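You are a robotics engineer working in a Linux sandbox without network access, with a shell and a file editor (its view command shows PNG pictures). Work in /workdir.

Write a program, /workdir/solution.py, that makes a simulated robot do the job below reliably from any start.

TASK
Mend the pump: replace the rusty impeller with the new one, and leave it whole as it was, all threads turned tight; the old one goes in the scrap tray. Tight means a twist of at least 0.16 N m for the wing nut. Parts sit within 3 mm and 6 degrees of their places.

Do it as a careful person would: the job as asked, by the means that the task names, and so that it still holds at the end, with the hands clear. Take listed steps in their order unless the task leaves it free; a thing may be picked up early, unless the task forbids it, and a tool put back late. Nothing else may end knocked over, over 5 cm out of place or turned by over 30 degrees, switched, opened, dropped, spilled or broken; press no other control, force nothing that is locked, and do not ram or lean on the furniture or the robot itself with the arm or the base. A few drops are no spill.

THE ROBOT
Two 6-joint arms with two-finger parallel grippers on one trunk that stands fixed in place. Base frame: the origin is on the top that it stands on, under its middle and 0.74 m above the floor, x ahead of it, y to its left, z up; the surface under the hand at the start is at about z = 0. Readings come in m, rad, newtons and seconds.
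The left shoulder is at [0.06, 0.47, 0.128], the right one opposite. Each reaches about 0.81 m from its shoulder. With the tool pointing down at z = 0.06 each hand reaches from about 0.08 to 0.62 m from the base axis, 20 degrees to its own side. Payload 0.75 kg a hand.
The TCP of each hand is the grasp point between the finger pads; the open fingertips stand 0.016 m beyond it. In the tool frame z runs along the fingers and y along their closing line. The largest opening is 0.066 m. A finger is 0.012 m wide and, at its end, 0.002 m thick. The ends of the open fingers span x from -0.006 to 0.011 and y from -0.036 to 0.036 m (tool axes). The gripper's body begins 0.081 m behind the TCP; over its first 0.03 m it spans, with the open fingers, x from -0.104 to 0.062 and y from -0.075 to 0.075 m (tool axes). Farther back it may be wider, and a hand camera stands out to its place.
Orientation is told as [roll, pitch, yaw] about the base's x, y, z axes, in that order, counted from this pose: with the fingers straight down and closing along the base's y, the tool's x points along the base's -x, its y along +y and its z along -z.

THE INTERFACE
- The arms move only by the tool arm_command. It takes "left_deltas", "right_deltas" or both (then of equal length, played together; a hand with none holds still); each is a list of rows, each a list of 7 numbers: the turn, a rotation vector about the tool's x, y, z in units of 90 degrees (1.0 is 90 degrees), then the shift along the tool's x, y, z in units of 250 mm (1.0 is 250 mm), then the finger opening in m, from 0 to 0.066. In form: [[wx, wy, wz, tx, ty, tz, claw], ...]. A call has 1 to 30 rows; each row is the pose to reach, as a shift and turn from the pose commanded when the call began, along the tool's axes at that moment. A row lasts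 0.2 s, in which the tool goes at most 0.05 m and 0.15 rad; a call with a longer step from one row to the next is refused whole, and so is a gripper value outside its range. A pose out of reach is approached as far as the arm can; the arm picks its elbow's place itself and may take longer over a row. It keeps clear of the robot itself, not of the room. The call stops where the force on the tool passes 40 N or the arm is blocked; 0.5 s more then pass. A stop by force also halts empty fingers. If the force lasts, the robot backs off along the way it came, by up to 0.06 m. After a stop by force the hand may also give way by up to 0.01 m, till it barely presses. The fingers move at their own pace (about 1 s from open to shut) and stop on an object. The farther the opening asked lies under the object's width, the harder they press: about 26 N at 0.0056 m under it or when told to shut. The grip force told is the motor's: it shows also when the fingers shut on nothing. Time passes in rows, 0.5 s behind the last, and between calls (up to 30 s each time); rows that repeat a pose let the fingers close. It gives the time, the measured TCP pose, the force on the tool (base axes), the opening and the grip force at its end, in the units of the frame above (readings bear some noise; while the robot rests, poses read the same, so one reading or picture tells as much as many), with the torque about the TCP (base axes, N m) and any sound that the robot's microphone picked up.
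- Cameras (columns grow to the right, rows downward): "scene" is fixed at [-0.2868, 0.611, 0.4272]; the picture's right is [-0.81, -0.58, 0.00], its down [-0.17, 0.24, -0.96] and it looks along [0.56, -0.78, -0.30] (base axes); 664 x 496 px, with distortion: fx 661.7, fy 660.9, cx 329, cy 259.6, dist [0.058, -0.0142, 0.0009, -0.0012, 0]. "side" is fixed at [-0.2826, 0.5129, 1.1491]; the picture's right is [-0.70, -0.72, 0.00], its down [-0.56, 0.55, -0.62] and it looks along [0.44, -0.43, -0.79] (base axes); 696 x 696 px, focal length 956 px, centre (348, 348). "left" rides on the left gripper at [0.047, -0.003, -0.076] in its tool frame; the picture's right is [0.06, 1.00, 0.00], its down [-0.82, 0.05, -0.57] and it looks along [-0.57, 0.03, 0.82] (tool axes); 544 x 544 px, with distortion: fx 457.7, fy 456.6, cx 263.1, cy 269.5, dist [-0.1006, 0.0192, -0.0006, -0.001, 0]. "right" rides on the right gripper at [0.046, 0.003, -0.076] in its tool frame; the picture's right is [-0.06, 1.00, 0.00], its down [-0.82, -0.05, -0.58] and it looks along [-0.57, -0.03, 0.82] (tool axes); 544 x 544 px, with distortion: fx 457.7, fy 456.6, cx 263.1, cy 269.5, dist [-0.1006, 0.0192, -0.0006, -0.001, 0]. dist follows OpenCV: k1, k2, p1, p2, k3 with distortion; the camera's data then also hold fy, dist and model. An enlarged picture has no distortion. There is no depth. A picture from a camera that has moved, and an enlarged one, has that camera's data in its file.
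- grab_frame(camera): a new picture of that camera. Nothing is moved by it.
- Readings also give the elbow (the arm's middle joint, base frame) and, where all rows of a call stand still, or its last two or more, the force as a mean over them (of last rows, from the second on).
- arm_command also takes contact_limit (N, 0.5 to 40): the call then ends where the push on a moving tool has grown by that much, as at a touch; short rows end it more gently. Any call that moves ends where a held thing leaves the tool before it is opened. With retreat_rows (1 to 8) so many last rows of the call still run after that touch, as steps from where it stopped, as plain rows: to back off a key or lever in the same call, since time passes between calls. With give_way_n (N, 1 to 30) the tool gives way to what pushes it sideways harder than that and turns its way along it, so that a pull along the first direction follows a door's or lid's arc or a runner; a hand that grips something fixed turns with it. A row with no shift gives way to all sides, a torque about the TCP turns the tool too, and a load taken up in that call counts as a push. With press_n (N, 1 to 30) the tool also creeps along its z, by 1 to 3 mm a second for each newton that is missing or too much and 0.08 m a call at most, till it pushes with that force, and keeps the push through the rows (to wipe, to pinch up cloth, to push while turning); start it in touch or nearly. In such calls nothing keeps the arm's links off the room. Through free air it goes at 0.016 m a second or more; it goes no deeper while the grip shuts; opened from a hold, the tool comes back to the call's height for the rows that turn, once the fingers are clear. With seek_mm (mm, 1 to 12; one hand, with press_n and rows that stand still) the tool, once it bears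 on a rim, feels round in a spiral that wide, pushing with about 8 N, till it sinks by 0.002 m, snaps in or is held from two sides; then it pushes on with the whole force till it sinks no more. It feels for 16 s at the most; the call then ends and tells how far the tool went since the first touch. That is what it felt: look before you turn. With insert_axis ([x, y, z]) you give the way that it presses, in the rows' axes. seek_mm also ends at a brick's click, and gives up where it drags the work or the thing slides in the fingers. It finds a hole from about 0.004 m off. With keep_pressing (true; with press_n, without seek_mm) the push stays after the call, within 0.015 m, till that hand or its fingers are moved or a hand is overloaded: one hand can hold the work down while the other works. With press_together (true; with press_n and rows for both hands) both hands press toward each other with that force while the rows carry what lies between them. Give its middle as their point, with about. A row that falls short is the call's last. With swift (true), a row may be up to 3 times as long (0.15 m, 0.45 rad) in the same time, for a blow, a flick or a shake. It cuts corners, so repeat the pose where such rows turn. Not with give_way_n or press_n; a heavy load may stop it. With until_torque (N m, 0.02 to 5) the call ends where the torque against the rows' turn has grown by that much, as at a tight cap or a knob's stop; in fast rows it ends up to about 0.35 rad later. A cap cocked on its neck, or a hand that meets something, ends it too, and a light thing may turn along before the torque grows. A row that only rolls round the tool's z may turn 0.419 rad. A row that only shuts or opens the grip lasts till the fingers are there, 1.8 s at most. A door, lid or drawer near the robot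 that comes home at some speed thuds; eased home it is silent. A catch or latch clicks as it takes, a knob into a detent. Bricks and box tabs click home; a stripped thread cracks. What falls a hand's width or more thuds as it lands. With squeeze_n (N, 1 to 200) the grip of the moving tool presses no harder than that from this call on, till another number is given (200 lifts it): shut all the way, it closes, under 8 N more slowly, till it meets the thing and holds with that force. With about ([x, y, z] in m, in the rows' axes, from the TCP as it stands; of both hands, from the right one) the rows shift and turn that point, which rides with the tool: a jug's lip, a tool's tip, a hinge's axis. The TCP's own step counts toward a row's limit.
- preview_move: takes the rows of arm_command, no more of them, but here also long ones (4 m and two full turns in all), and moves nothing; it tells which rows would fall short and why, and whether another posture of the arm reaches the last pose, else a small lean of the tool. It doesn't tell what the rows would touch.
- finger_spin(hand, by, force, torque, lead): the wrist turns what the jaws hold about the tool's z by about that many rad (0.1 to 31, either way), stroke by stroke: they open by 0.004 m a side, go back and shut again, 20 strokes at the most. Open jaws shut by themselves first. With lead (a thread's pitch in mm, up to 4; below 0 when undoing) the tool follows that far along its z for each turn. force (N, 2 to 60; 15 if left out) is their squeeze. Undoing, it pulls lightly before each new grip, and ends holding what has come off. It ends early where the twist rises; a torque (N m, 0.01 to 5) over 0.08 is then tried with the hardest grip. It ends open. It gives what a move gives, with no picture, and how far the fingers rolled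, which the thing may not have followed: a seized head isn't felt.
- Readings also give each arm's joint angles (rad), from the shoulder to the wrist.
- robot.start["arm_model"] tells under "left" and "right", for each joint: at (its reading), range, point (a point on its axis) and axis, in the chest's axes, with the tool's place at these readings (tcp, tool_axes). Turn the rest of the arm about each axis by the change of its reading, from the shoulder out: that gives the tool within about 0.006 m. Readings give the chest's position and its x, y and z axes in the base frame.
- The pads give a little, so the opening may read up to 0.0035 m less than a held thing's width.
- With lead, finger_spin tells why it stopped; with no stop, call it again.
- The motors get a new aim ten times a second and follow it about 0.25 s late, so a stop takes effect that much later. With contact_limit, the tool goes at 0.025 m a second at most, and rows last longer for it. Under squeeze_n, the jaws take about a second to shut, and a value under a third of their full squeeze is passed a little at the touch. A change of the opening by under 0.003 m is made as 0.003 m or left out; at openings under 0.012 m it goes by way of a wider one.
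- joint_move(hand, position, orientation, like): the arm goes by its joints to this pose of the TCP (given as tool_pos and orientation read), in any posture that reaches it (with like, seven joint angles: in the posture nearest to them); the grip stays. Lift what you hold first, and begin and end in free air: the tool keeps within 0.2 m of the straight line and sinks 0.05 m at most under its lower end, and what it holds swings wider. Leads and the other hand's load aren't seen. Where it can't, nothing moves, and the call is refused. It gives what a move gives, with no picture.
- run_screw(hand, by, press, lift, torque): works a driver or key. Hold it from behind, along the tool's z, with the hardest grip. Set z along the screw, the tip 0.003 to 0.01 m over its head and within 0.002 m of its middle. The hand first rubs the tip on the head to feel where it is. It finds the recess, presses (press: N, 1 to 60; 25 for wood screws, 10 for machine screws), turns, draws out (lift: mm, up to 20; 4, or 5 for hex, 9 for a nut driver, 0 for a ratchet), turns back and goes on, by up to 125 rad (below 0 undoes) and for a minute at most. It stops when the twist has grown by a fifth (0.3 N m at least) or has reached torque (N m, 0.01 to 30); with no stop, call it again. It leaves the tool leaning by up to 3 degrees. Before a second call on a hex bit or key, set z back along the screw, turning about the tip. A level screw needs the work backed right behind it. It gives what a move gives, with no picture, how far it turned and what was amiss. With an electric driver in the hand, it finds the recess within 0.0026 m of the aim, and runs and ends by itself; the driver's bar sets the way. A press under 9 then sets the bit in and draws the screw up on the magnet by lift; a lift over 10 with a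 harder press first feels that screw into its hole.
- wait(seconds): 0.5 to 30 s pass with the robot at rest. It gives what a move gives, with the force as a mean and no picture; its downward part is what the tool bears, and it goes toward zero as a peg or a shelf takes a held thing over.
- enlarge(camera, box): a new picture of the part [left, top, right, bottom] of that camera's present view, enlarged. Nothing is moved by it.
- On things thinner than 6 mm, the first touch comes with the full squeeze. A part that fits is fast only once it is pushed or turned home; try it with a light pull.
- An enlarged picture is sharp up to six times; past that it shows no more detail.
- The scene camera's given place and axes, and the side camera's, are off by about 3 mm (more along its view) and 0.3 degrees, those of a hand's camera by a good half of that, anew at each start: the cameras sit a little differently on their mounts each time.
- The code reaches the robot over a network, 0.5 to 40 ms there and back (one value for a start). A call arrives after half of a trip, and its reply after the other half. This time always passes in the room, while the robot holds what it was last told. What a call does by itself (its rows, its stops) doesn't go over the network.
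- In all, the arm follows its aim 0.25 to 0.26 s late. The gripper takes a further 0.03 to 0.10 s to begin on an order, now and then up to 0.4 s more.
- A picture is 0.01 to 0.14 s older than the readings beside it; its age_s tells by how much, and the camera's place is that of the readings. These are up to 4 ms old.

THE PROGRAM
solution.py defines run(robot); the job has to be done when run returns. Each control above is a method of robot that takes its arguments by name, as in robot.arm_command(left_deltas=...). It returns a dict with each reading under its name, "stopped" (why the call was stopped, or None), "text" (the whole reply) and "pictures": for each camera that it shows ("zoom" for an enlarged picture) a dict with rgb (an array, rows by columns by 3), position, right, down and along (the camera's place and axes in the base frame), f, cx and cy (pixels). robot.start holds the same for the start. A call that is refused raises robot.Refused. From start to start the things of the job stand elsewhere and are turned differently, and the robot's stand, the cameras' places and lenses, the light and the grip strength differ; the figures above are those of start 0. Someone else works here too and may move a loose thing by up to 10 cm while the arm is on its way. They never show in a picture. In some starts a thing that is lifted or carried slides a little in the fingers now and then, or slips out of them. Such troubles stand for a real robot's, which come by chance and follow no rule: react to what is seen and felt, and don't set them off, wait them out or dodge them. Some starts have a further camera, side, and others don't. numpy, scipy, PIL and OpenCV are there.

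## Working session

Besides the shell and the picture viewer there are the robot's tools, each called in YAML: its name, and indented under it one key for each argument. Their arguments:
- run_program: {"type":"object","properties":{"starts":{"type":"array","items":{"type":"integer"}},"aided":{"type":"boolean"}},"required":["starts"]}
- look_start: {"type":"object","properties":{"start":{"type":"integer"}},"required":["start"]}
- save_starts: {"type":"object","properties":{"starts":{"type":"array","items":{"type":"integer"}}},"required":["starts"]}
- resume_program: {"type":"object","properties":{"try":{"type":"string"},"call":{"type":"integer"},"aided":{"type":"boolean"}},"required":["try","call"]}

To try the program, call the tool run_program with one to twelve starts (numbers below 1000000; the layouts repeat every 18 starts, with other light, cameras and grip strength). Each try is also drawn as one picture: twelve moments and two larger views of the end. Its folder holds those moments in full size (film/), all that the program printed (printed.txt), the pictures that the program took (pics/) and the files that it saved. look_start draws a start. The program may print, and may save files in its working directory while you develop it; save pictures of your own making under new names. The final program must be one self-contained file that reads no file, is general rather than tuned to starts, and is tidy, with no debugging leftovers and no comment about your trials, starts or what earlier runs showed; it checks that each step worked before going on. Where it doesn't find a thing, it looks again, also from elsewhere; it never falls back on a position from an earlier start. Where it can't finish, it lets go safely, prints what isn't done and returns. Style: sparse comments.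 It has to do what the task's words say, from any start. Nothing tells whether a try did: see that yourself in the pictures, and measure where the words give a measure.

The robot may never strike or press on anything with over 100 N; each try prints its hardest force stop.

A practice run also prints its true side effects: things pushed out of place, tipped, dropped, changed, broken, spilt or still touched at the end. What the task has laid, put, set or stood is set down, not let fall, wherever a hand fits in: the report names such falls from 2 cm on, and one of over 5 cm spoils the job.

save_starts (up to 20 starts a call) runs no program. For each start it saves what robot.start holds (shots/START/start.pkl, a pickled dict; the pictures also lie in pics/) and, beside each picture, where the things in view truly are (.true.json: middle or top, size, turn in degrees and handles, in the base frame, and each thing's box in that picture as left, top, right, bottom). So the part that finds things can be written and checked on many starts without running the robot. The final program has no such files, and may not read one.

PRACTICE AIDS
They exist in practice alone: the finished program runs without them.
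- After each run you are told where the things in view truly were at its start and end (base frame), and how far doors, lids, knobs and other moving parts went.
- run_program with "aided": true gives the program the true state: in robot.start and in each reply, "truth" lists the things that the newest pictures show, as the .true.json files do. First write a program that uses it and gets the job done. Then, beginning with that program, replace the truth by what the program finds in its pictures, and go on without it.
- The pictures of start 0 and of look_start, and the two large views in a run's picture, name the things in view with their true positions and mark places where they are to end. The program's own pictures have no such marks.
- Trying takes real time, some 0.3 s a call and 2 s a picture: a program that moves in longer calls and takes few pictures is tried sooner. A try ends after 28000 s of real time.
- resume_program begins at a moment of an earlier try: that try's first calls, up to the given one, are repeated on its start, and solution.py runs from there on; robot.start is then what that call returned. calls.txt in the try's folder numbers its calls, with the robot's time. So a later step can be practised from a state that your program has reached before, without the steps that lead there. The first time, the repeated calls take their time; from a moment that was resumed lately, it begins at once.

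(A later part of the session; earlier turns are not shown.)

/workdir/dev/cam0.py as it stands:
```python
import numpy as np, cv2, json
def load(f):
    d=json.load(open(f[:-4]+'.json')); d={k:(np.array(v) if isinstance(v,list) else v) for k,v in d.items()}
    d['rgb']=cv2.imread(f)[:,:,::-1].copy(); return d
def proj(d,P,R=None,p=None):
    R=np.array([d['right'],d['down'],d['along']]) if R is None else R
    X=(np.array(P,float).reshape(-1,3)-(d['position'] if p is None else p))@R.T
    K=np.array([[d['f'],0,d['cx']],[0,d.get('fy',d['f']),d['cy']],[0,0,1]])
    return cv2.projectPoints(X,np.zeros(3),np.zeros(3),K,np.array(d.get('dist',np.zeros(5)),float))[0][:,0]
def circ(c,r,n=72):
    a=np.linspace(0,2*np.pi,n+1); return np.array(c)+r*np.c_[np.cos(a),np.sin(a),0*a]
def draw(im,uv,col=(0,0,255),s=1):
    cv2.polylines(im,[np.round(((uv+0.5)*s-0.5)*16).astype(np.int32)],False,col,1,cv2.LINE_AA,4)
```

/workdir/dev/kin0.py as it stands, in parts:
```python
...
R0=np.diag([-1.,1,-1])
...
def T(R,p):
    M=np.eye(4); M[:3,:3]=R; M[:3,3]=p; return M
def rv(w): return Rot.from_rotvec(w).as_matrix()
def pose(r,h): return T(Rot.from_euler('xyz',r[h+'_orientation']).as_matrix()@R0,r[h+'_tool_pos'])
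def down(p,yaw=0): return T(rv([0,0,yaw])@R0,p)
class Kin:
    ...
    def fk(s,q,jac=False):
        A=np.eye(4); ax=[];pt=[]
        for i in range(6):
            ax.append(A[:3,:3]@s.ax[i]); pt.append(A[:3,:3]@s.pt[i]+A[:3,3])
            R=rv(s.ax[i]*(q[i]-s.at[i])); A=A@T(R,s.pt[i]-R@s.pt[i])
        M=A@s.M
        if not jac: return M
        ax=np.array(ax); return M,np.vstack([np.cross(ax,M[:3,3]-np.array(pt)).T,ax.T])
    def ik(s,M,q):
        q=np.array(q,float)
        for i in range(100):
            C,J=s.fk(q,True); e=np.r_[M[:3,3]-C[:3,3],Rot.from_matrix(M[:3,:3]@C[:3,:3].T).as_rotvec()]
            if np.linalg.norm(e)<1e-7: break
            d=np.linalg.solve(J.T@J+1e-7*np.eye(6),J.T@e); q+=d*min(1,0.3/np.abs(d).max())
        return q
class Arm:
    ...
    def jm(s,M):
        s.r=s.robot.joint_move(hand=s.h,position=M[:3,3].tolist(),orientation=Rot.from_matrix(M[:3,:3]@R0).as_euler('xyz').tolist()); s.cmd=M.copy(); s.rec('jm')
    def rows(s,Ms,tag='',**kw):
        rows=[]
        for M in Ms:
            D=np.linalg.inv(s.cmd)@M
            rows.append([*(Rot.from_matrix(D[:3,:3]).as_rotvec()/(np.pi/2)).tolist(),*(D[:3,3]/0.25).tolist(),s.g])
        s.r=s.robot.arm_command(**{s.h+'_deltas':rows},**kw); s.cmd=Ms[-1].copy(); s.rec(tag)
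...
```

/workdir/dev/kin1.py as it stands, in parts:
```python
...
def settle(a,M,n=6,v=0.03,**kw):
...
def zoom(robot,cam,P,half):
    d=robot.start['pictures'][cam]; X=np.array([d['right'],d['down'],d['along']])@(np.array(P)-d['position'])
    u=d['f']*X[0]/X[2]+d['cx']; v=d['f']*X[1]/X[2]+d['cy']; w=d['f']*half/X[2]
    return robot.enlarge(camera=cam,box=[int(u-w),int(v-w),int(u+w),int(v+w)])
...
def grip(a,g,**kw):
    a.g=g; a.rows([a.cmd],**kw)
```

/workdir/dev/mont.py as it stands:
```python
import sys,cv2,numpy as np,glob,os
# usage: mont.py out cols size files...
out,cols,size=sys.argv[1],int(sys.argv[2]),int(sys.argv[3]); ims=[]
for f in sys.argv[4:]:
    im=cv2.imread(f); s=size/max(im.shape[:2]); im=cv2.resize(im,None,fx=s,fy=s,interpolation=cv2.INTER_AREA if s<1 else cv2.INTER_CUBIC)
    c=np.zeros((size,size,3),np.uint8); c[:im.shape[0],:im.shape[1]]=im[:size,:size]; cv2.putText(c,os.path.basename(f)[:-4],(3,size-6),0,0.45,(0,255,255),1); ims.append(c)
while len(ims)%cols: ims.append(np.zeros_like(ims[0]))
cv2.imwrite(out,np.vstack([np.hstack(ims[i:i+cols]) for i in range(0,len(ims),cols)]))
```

```bash
cd /workdir; cat >> dev/kin1.py <<'E'
CAM=np.array([0.047,0,-0.076]); 
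def viewpose(P,dist,yaw,elev,up=0.0):
    """hand pose whose camera looks at P from dist; elev: angle of view from the vertical"""
    R=rv([0,0,yaw])@rv([0,np.radians(35-elev),0])@R0
    al=R@np.array([-0.57,0,0.82]); al=al/np.linalg.norm(al)
    R=rv([0,0,yaw])@rv([0,np.radians(35-elev-up),0])@R0
    return T(R,np.array(P)-al*dist-R@CAM)
PICS=[]
def snap(a,tag=''):
    r=a.robot.grab_frame(camera=a.h); p=r['pictures'][a.h]
    PICS.append(dict(tag=tag,h=a.h,pic=p,r={k:v for k,v in a.r.items() if k not in('pictures','truth')},truth=r.get('truth'),cmd=a.cmd.copy()))
    return r
def reach(a,M):
    q=a.k.ik(M,a.q()); return np.linalg.norm(a.k.fk(q)-M)<1e-4 and q[2]>0.25 and abs(q[5])<3 and abs(q[3])<1.5 and -1.8<q[4]<2.15
def dump(robot): pickle.dump((PICS,robot.start),open('pics.pkl','wb'))
E
cat dev/kin0.py dev/kin1.py - > solution.py <<'E'
def run(robot):
    rng=np.random.default_rng(1)
    P=[t['centre'] for t in (robot.start['truth']['things'] if isinstance(robot.start['truth'],dict) else robot.start['truth']) if t['name']=='pump cover'][0]
    A={h:Arm(robot,h) for h in ('left','right')}
    for h,s in (('left',1),('right',-1)): A[h].jm(down([0.28,0.38*s,0.25]))
    for h,s in (('left',1),('right',-1)):
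        a=A[h]; snap(a,'park')
        for g in (0.04,0.016,0.066): grip(a,g); a.rows([a.cmd]*2); snap(a,'park')
        n=0
        for i in range(2000):
            if n<8: M=down([P[0]+rng.uniform(-0.1,0.1),P[1]+rng.uniform(-.1,.1),rng.uniform(0.165,0.22)],0); d=np.array(P)-M[:3,3]; M=down(M[:3,3],np.arctan2(d[1],d[0])+rng.uniform(-.2,.2))
            else: M=viewpose([P[0],P[1],0.09],rng.uniform(0.17,0.3),rng.uniform(-2.5,2.5),rng.uniform(15,60),rng.uniform(0,10))
            if M[2,3]<0.165 or M[0,3]>P[0]+0.06 or M[0,3]<0.17 or not reach(a,M): continue
            a.jm(M); snap(a,'view'); n+=1
            if n==18: break
        a.jm(down([0.28,0.38*s,0.25]))
    for c in ('scene','side'):
        PICS.append(dict(tag='fixed',h=c,pic=zoom(robot,c,[P[0],P[1],0.07],0.11)['pictures']['zoom']))
    dump(robot)
E
```

```text
(no output)
```

run_program:
  starts: [0,1,7]
  aided: true

```text
start 0: the program ran to its end; ended at 85 s after 98 calls; force stops 0; side effects: none; picture: runs/008_start0/film.png
truly, at the start (base frame, m): new impeller middle [0.186, -0.137, 0.014], turned 3.0 degrees; pump cover middle [0.31, -0.003, 0.109], turned -90.0 degrees; wing nut middle [0.31, 0.055, 0.113], turned -90.0 degrees; wing nut middle [0.31, -0.061, 0.113], turned -90.0 degrees; rusty impeller middle [0.31, -0.003, 0.094], turned -90.0 degrees; scrap top [0.271, 0.153, 0.004], turned 179.0 degrees; scrap tray middle [0.271, 0.153, 0.014], turned 179.0 degrees; pump leaflet middle [0.614, -0.097, 0.133], turned -93.0 degrees
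truly, at the end (base frame, m): new impeller middle [0.186, -0.137, 0.014], turned 3.0 degrees; pump cover middle [0.31, -0.003, 0.109], turned -90.0 degrees; wing nut middle [0.31, 0.055, 0.113], turned -90.0 degrees; wing nut middle [0.31, -0.061, 0.113], turned -90.0 degrees; rusty impeller middle [0.31, -0.003, 0.094], turned -90.0 degrees; scrap top [0.271, 0.153, 0.004], turned 179.0 degrees; scrap tray middle [0.271, 0.153, 0.014], turned 179.0 degrees

start 1: the program ran to its end; ended at 82 s after 98 calls; force stops 0; side effects: none; picture: runs/008_start1/film.png
truly, at the start (base frame, m): new impeller middle [0.395, -0.327, 0.014], turned 28.0 degrees; pump cover middle [0.26, -0.053, 0.109], turned -90.0 degrees; wing nut middle [0.26, 0.005, 0.113], turned -90.0 degrees; wing nut middle [0.26, -0.111, 0.113], turned -90.0 degrees; rusty impeller middle [0.26, -0.053, 0.094], turned -90.0 degrees; scrap top [0.265, 0.163, 0.004], turned -22.0 degrees; scrap tray middle [0.265, 0.163, 0.014], turned -22.0 degrees; pump leaflet middle [0.565, 0.075, 0.133], turned -90.0 degrees
truly, at the end (base frame, m): new impeller middle [0.395, -0.327, 0.014], turned 28.0 degrees; pump cover middle [0.26, -0.053, 0.109], turned -90.0 degrees; wing nut middle [0.26, 0.005, 0.113], turned -90.0 degrees; wing nut middle [0.26, -0.111, 0.113], turned -90.0 degrees; rusty impeller middle [0.26, -0.053, 0.094], turned -90.0 degrees; scrap top [0.265, 0.163, 0.004], turned -22.0 degrees; scrap tray middle [0.265, 0.163, 0.014], turned -22.0 degrees; pump leaflet middle [0.565, 0.075, 0.133], turned -90.0 degrees

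start 7: the program ran to its end; ended at 84 s after 98 calls; force stops 0; side effects: none; picture: runs/008_start7/film.png
truly, at the start (base frame, m): new impeller middle [0.264, -0.212, 0.014], turned -18.0 degrees; pump cover middle [0.26, 0.047, 0.109], turned -90.0 degrees; wing nut middle [0.26, 0.105, 0.113], turned -90.0 degrees; wing nut middle [0.26, -0.011, 0.113], turned -90.0 degrees; rusty impeller middle [0.26, 0.047, 0.094], turned -90.0 degrees; scrap top [0.168, 0.194, 0.004], turned -55.0 degrees; scrap tray middle [0.168, 0.194, 0.014], turned -55.0 degrees; pump leaflet middle [0.565, 0.125, 0.133], turned -90.0 degrees
truly, at the end (base frame, m): new impeller middle [0.264, -0.212, 0.014], turned -18.0 degrees; pump cover middle [0.26, 0.047, 0.109], turned -90.0 degrees; wing nut middle [0.26, 0.105, 0.113], turned -90.0 degrees; wing nut middle [0.26, -0.011, 0.113], turned -90.0 degrees; rusty impeller middle [0.26, 0.047, 0.094], turned -90.0 degrees; scrap top [0.168, 0.194, 0.004], turned -55.0 degrees; scrap tray middle [0.168, 0.194, 0.014], turned -55.0 degrees; pump leaflet middle [0.565, 0.125, 0.133], turned -90.0 degrees
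```

```bash
cd /workdir; ls runs; python3 dev/mont.py v/a.png 6 270 $(ls runs/008_start0/pics/*_right.png | grep -v 000_) $(ls runs/008_start0/pics/*_zoom.png)
```

```text
002_start3
003_start0
004_start0
005_start0
006_start0
007_start0
008_start0
008_start1
008_start7
```

View /workdir/v/a.png

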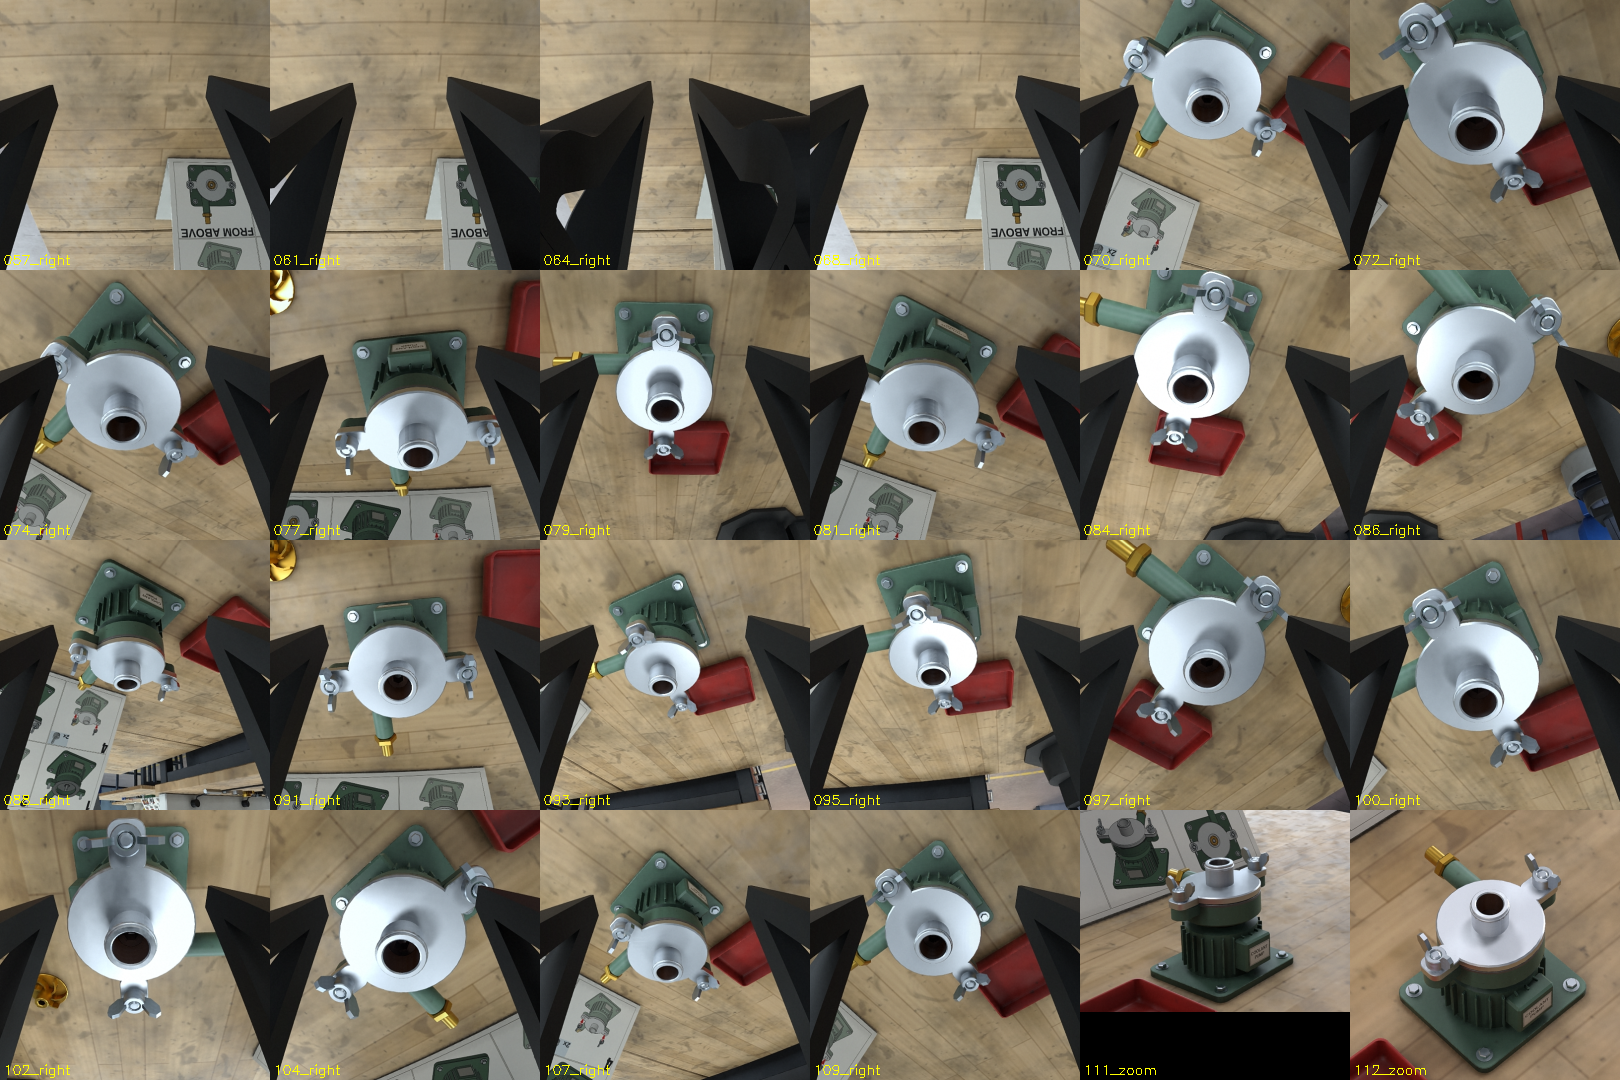

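```bash
cd /workdir; cat dev/kin0.py dev/kin1.py - > solution.py <<'E'
def run(robot):
    th=robot.start['truth']['things'] if isinstance(robot.start['truth'],dict) else robot.start['truth']
    P=[t['centre'] for t in th if t['name']=='pump cover'][0]
    I=[t['centre'] for t in th if t['name']=='new impeller'][0]
    A={h:Arm(robot,h) for h in ('left','right')}
    for h,s in (('left',1),('right',-1)): A[h].jm(down([0.4,0.42*s,0.25]))
    for c in ('scene','side'):
        for tag,Q,w in (('all',[P[0],P[1],0.06],0.11),('top',[P[0],P[1],0.1],0.075),('imp',I,0.05)):
            PICS.append(dict(tag=tag,h=c,P=P,I=I,pic=zoom(robot,c,Q,w)['pictures']['zoom']))
    dump(robot)
E
cat >> dev/cam0.py <<'E'
def rect(d,O,U,V,ur,vr,res=0.0002,grid=0.01):
    us=np.arange(ur[0],ur[1],res); vs=np.arange(vr[1],vr[0],-res); uu,vv=np.meshgrid(us,vs)
    P=np.array(O)+uu[...,None]*np.array(U)+vv[...,None]*np.array(V)
    R=np.array([d['right'],d['down'],d['along']]); X=(P-d['position'])@R.T; x=X[...,0]/X[...,2]; y=X[...,1]/X[...,2]
    k=d.get('dist',np.zeros(5)); r2=x*x+y*y; s=1+k[0]*r2+k[1]*r2*r2
    xd=x*s+2*k[2]*x*y+k[3]*(r2+2*x*x); yd=y*s+k[2]*(r2+2*y*y)+2*k[3]*x*y
    im=cv2.remap(d['rgb'][:,:,::-1].copy(),(d['f']*xd+d['cx']).astype('f4'),(d.get('fy',d['f'])*yd+d['cy']).astype('f4'),cv2.INTER_CUBIC)
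    im=(255*(im/255.)**0.7).astype('u1')
    for u in np.arange(np.ceil(ur[0]/grid),ur[1]/grid)*grid:
        for v in np.arange(np.ceil(vr[0]/grid),vr[1]/grid)*grid:
            x=int(round((u-ur[0])/res)); y=int(round((vr[1]-v)/res)); cv2.drawMarker(im,(x,y),(0,0,255),cv2.MARKER_CROSS,5)
            if abs(v-vr[0])<grid*1.001: cv2.putText(im,'%d'%round(u*1000),(x-8,im.shape[0]-3),0,0.35,(255,0,0))
            if abs(u-ur[0])<grid*1.001: cv2.putText(im,'%d'%round(v*1000),(2,y+3),0,0.35,(255,0,0))
    return im
E
```

```text
(no output)
```

run_program:
  starts: [8,13,16]
  aided: true

```text
start 8: the program ran to its end; ended at 4 s after 8 calls; force stops 0; side effects: none; picture: runs/009_start8/film.png
truly, at the start (base frame, m): new impeller middle [0.298, -0.086, 0.014], turned 179.0 degrees; pump cover middle [0.31, 0.047, 0.109], turned -90.0 degrees; wing nut middle [0.31, 0.105, 0.113], turned -90.0 degrees; wing nut middle [0.31, -0.011, 0.113], turned -90.0 degrees; rusty impeller middle [0.31, 0.047, 0.094], turned -90.0 degrees; scrap top [0.406, 0.245, 0.004], turned -117.0 degrees; scrap tray middle [0.406, 0.245, 0.014], turned -117.0 degrees; pump leaflet middle [0.602, 0.105, 0.133], turned -89.0 degrees
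truly, at the end (base frame, m): new impeller middle [0.298, -0.086, 0.014], turned 179.0 degrees; pump cover middle [0.31, 0.047, 0.109], turned -90.0 degrees; wing nut middle [0.31, 0.105, 0.113], turned -90.0 degrees; wing nut middle [0.31, -0.011, 0.113], turned -90.0 degrees; rusty impeller middle [0.31, 0.047, 0.094], turned -90.0 degrees; scrap top [0.406, 0.245, 0.004], turned -117.0 degrees; scrap tray middle [0.406, 0.245, 0.014], turned -117.0 degrees; pump leaflet middle [0.602, 0.105, 0.133], turned -89.0 degrees; tool battery middle [0.33, 0.84, 0.168], turned -90.0 degrees

start 13: the program ran to its end; ended at 4 s after 8 calls; force stops 0; side effects: none; picture: runs/009_start13/film.png
truly, at the start (base frame, m): new impeller middle [0.292, -0.136, 0.014], turned -80.0 degrees; pump cover middle [0.31, -0.003, 0.109], turned -90.0 degrees; wing nut middle [0.31, 0.055, 0.113], turned -90.0 degrees; wing nut middle [0.31, -0.061, 0.113], turned -90.0 degrees; rusty impeller middle [0.31, -0.003, 0.094], turned -90.0 degrees; scrap top [0.294, 0.17, 0.004], turned -44.0 degrees; scrap tray middle [0.294, 0.17, 0.014], turned -44.0 degrees; pump leaflet middle [0.533, 0.049, 0.133], turned -75.0 degrees
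truly, at the end (base frame, m): new impeller middle [0.292, -0.136, 0.014], turned -80.0 degrees; pump cover middle [0.31, -0.003, 0.109], turned -90.0 degrees; wing nut middle [0.31, 0.055, 0.113], turned -90.0 degrees; wing nut middle [0.31, -0.061, 0.113], turned -90.0 degrees; rusty impeller middle [0.31, -0.003, 0.094], turned -90.0 degrees; scrap top [0.294, 0.17, 0.004], turned -44.0 degrees; scrap tray middle [0.294, 0.17, 0.014], turned -44.0 degrees; pump leaflet middle [0.533, 0.049, 0.133], turned -75.0 degrees

start 16: the program ran to its end; ended at 3 s after 8 calls; force stops 0; side effects: none; picture: runs/009_start16/film.png
truly, at the start (base frame, m): new impeller middle [0.312, -0.116, 0.014], turned -33.0 degrees; pump cover middle [0.31, -0.003, 0.109], turned -90.0 degrees; wing nut middle [0.31, 0.055, 0.113], turned -90.0 degrees; wing nut middle [0.31, -0.061, 0.113], turned -90.0 degrees; rusty impeller middle [0.31, -0.003, 0.094], turned -90.0 degrees; scrap top [0.389, 0.122, 0.004], turned 172.0 degrees; scrap tray middle [0.389, 0.122, 0.014], turned 172.0 degrees; pump leaflet middle [0.611, -0.133, 0.133], turned -85.0 degrees
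truly, at the end (base frame, m): new impeller middle [0.312, -0.116, 0.014], turned -33.0 degrees; pump cover middle [0.31, -0.003, 0.109], turned -90.0 degrees; wing nut middle [0.31, 0.055, 0.113], turned -90.0 degrees; wing nut middle [0.31, -0.061, 0.113], turned -90.0 degrees; rusty impeller middle [0.31, -0.003, 0.094], turned -90.0 degrees; scrap top [0.389, 0.122, 0.004], turned 172.0 degrees; scrap tray middle [0.389, 0.122, 0.014], turned 172.0 degrees; pump leaflet middle [0.611, -0.133, 0.133], turned -85.0 degrees; tool battery middle [0.33, 0.79, 0.168], turned -90.0 degrees
```

```bash
cd /workdir; python3 -c "
import sys; sys.path.insert(0,'dev')
from cam0 import *
import pickle
L,_=pickle.load(open('runs/009_start16/pics.pkl','rb')); L2,_=pickle.load(open('runs/009_start13/pics.pkl','rb'))
P=L[0]['P']; Q=L2[0]['P']
a=rect(L[0]['pic'],[P[0],P[1],0],[1,0,0],[0,0,1],(-.09,.11),(-.03,.14),0.00025)
b=rect(L2[3]['pic'],[Q[0],Q[1],0.008],[1,0,0],[0,1,0],(-.09,.11),(-.085,.085),0.00025)
c=rect(L[1]['pic'],[P[0],P[1]-.058,0],[1,0,0],[0,0,1],(-.04,.04),(.072,.14),0.0001)
d=rect(L2[4]['pic'],[Q[0],Q[1],0.102],[0,1,0],[-1,0,0],(-.08,.08),(-.068,.068),0.0002)
f=lambda i:cv2.resize(i,(800,680))
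cv2.imwrite('v/a.png',np.vstack([np.hstack([f(a),f(b)]),np.hstack([f(c),f(d)])]))"
```

```text
(no output)
```

View /workdir/v/a.png

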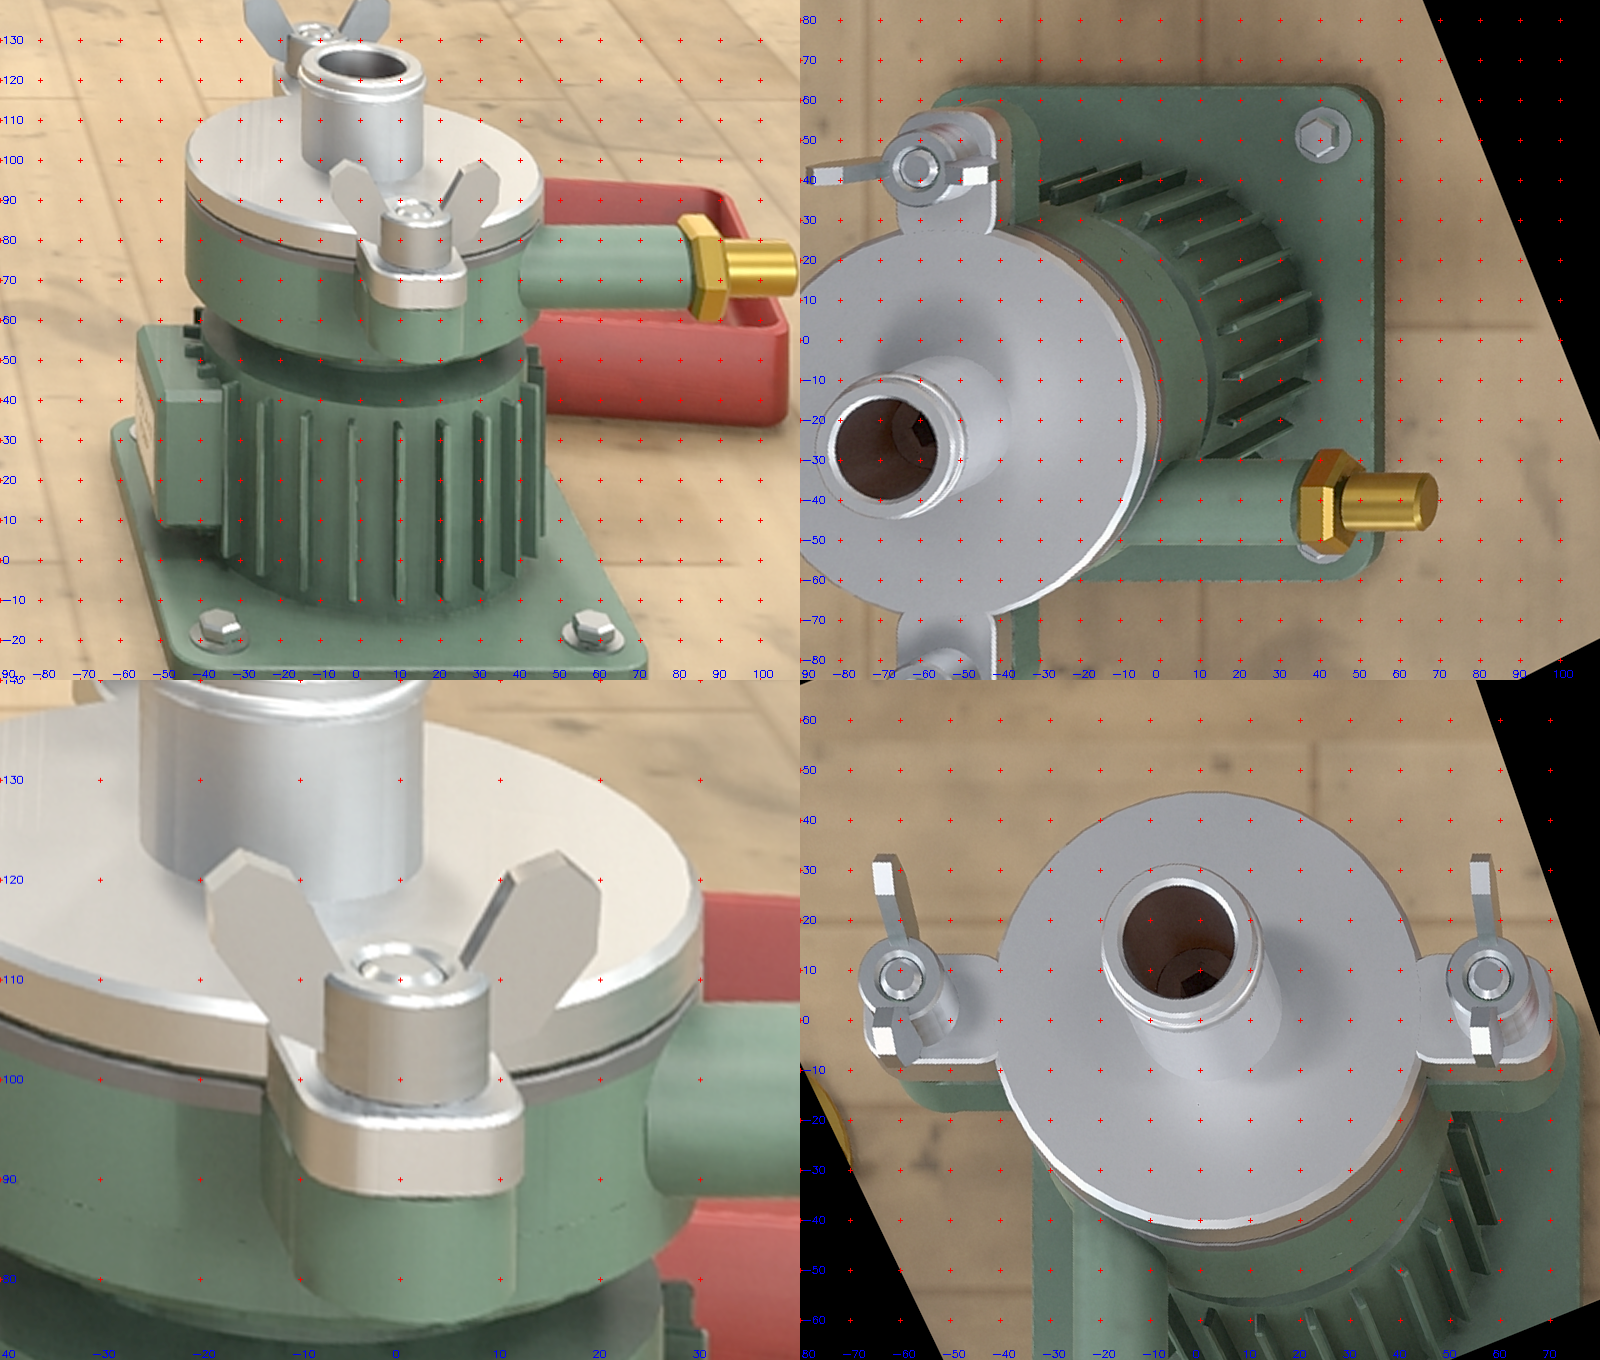

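```bash
cd /workdir; cat dev/kin0.py dev/kin1.py - > solution.py <<'E'
def run(robot):
    A={h:Arm(robot,h) for h in ('left','right')}
    A['left'].jm(down([0.3,0.42,0.25])); a=A['right']
    d=robot.start['pictures']['scene']; P=np.array([0.36,-0.1,0.24]); v=P-d['position']; az=np.arctan2(v[1],v[0])
    for y in (az,az-np.pi/2):
        a.jm(down(P,y)); settle(a,down(P,y))
        PICS.append(dict(M=pose(a.r,'right'),pic=zoom(robot,'scene',P+[0,0,0.09],0.17)['pictures']['zoom']))
        PICS.append(dict(M=pose(a.r,'right'),pic=zoom(robot,'scene',P+[0,0,0.03],0.07)['pictures']['zoom']))
    dump(robot)
E
```

```text
(no output)
```

run_program:
  starts: [16]
  aided: true

```text
start 16: the program ran to its end; ended at 12 s after 16 calls; force stops 0; side effects: none; picture: runs/010_start16/film.png
truly, at the start (base frame, m): new impeller middle [0.312, -0.116, 0.014], turned -33.0 degrees; pump cover middle [0.31, -0.003, 0.109], turned -90.0 degrees; wing nut middle [0.31, 0.055, 0.113], turned -90.0 degrees; wing nut middle [0.31, -0.061, 0.113], turned -90.0 degrees; rusty impeller middle [0.31, -0.003, 0.094], turned -90.0 degrees; scrap top [0.389, 0.122, 0.004], turned 172.0 degrees; scrap tray middle [0.389, 0.122, 0.014], turned 172.0 degrees; pump leaflet middle [0.611, -0.133, 0.133], turned -85.0 degrees
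truly, at the end (base frame, m): new impeller middle [0.312, -0.116, 0.014], turned -33.0 degrees; pump cover middle [0.31, -0.003, 0.109], turned -90.0 degrees; wing nut middle [0.31, 0.055, 0.113], turned -90.0 degrees; wing nut middle [0.31, -0.061, 0.113], turned -90.0 degrees; rusty impeller middle [0.31, -0.003, 0.094], turned -90.0 degrees; scrap top [0.389, 0.122, 0.004], turned 172.0 degrees; pump leaflet middle [0.611, -0.133, 0.133], turned -85.0 degrees; scrap tray middle [0.389, 0.122, 0.014], turned 172.0 degrees; tool battery middle [0.33, 0.79, 0.168], turned -90.0 degrees
```

```bash
cd /workdir; python3 -c "
import sys; sys.path.insert(0,'dev')
from cam0 import *
import pickle
L,_=pickle.load(open('runs/010_start16/pics.pkl','rb'))
o=[]
for i,l in enumerate(L):
    M=l['M']; l['pic']['rgb']=(255*(l['pic']['rgb']/255.)**0.7).astype('u1')
    U=M[:3,1] if i<2 else M[:3,0]
    o.append(rect(l['pic'],M[:3,3],U,-M[:3,2],(-.16,.16),(-.04,.24),0.0004,0.02) if i%2==0 else rect(l['pic'],M[:3,3],U,-M[:3,2],(-.08,.08),(-.03,.09),0.0002))
f=lambda i:cv2.resize(i,(800,i.shape[0]))
cv2.imwrite('v/a.png',np.vstack([np.hstack([f(o[0]),f(o[2])]),np.hstack([f(o[1]),f(o[3])])]))"
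```

```text
(no output)
```

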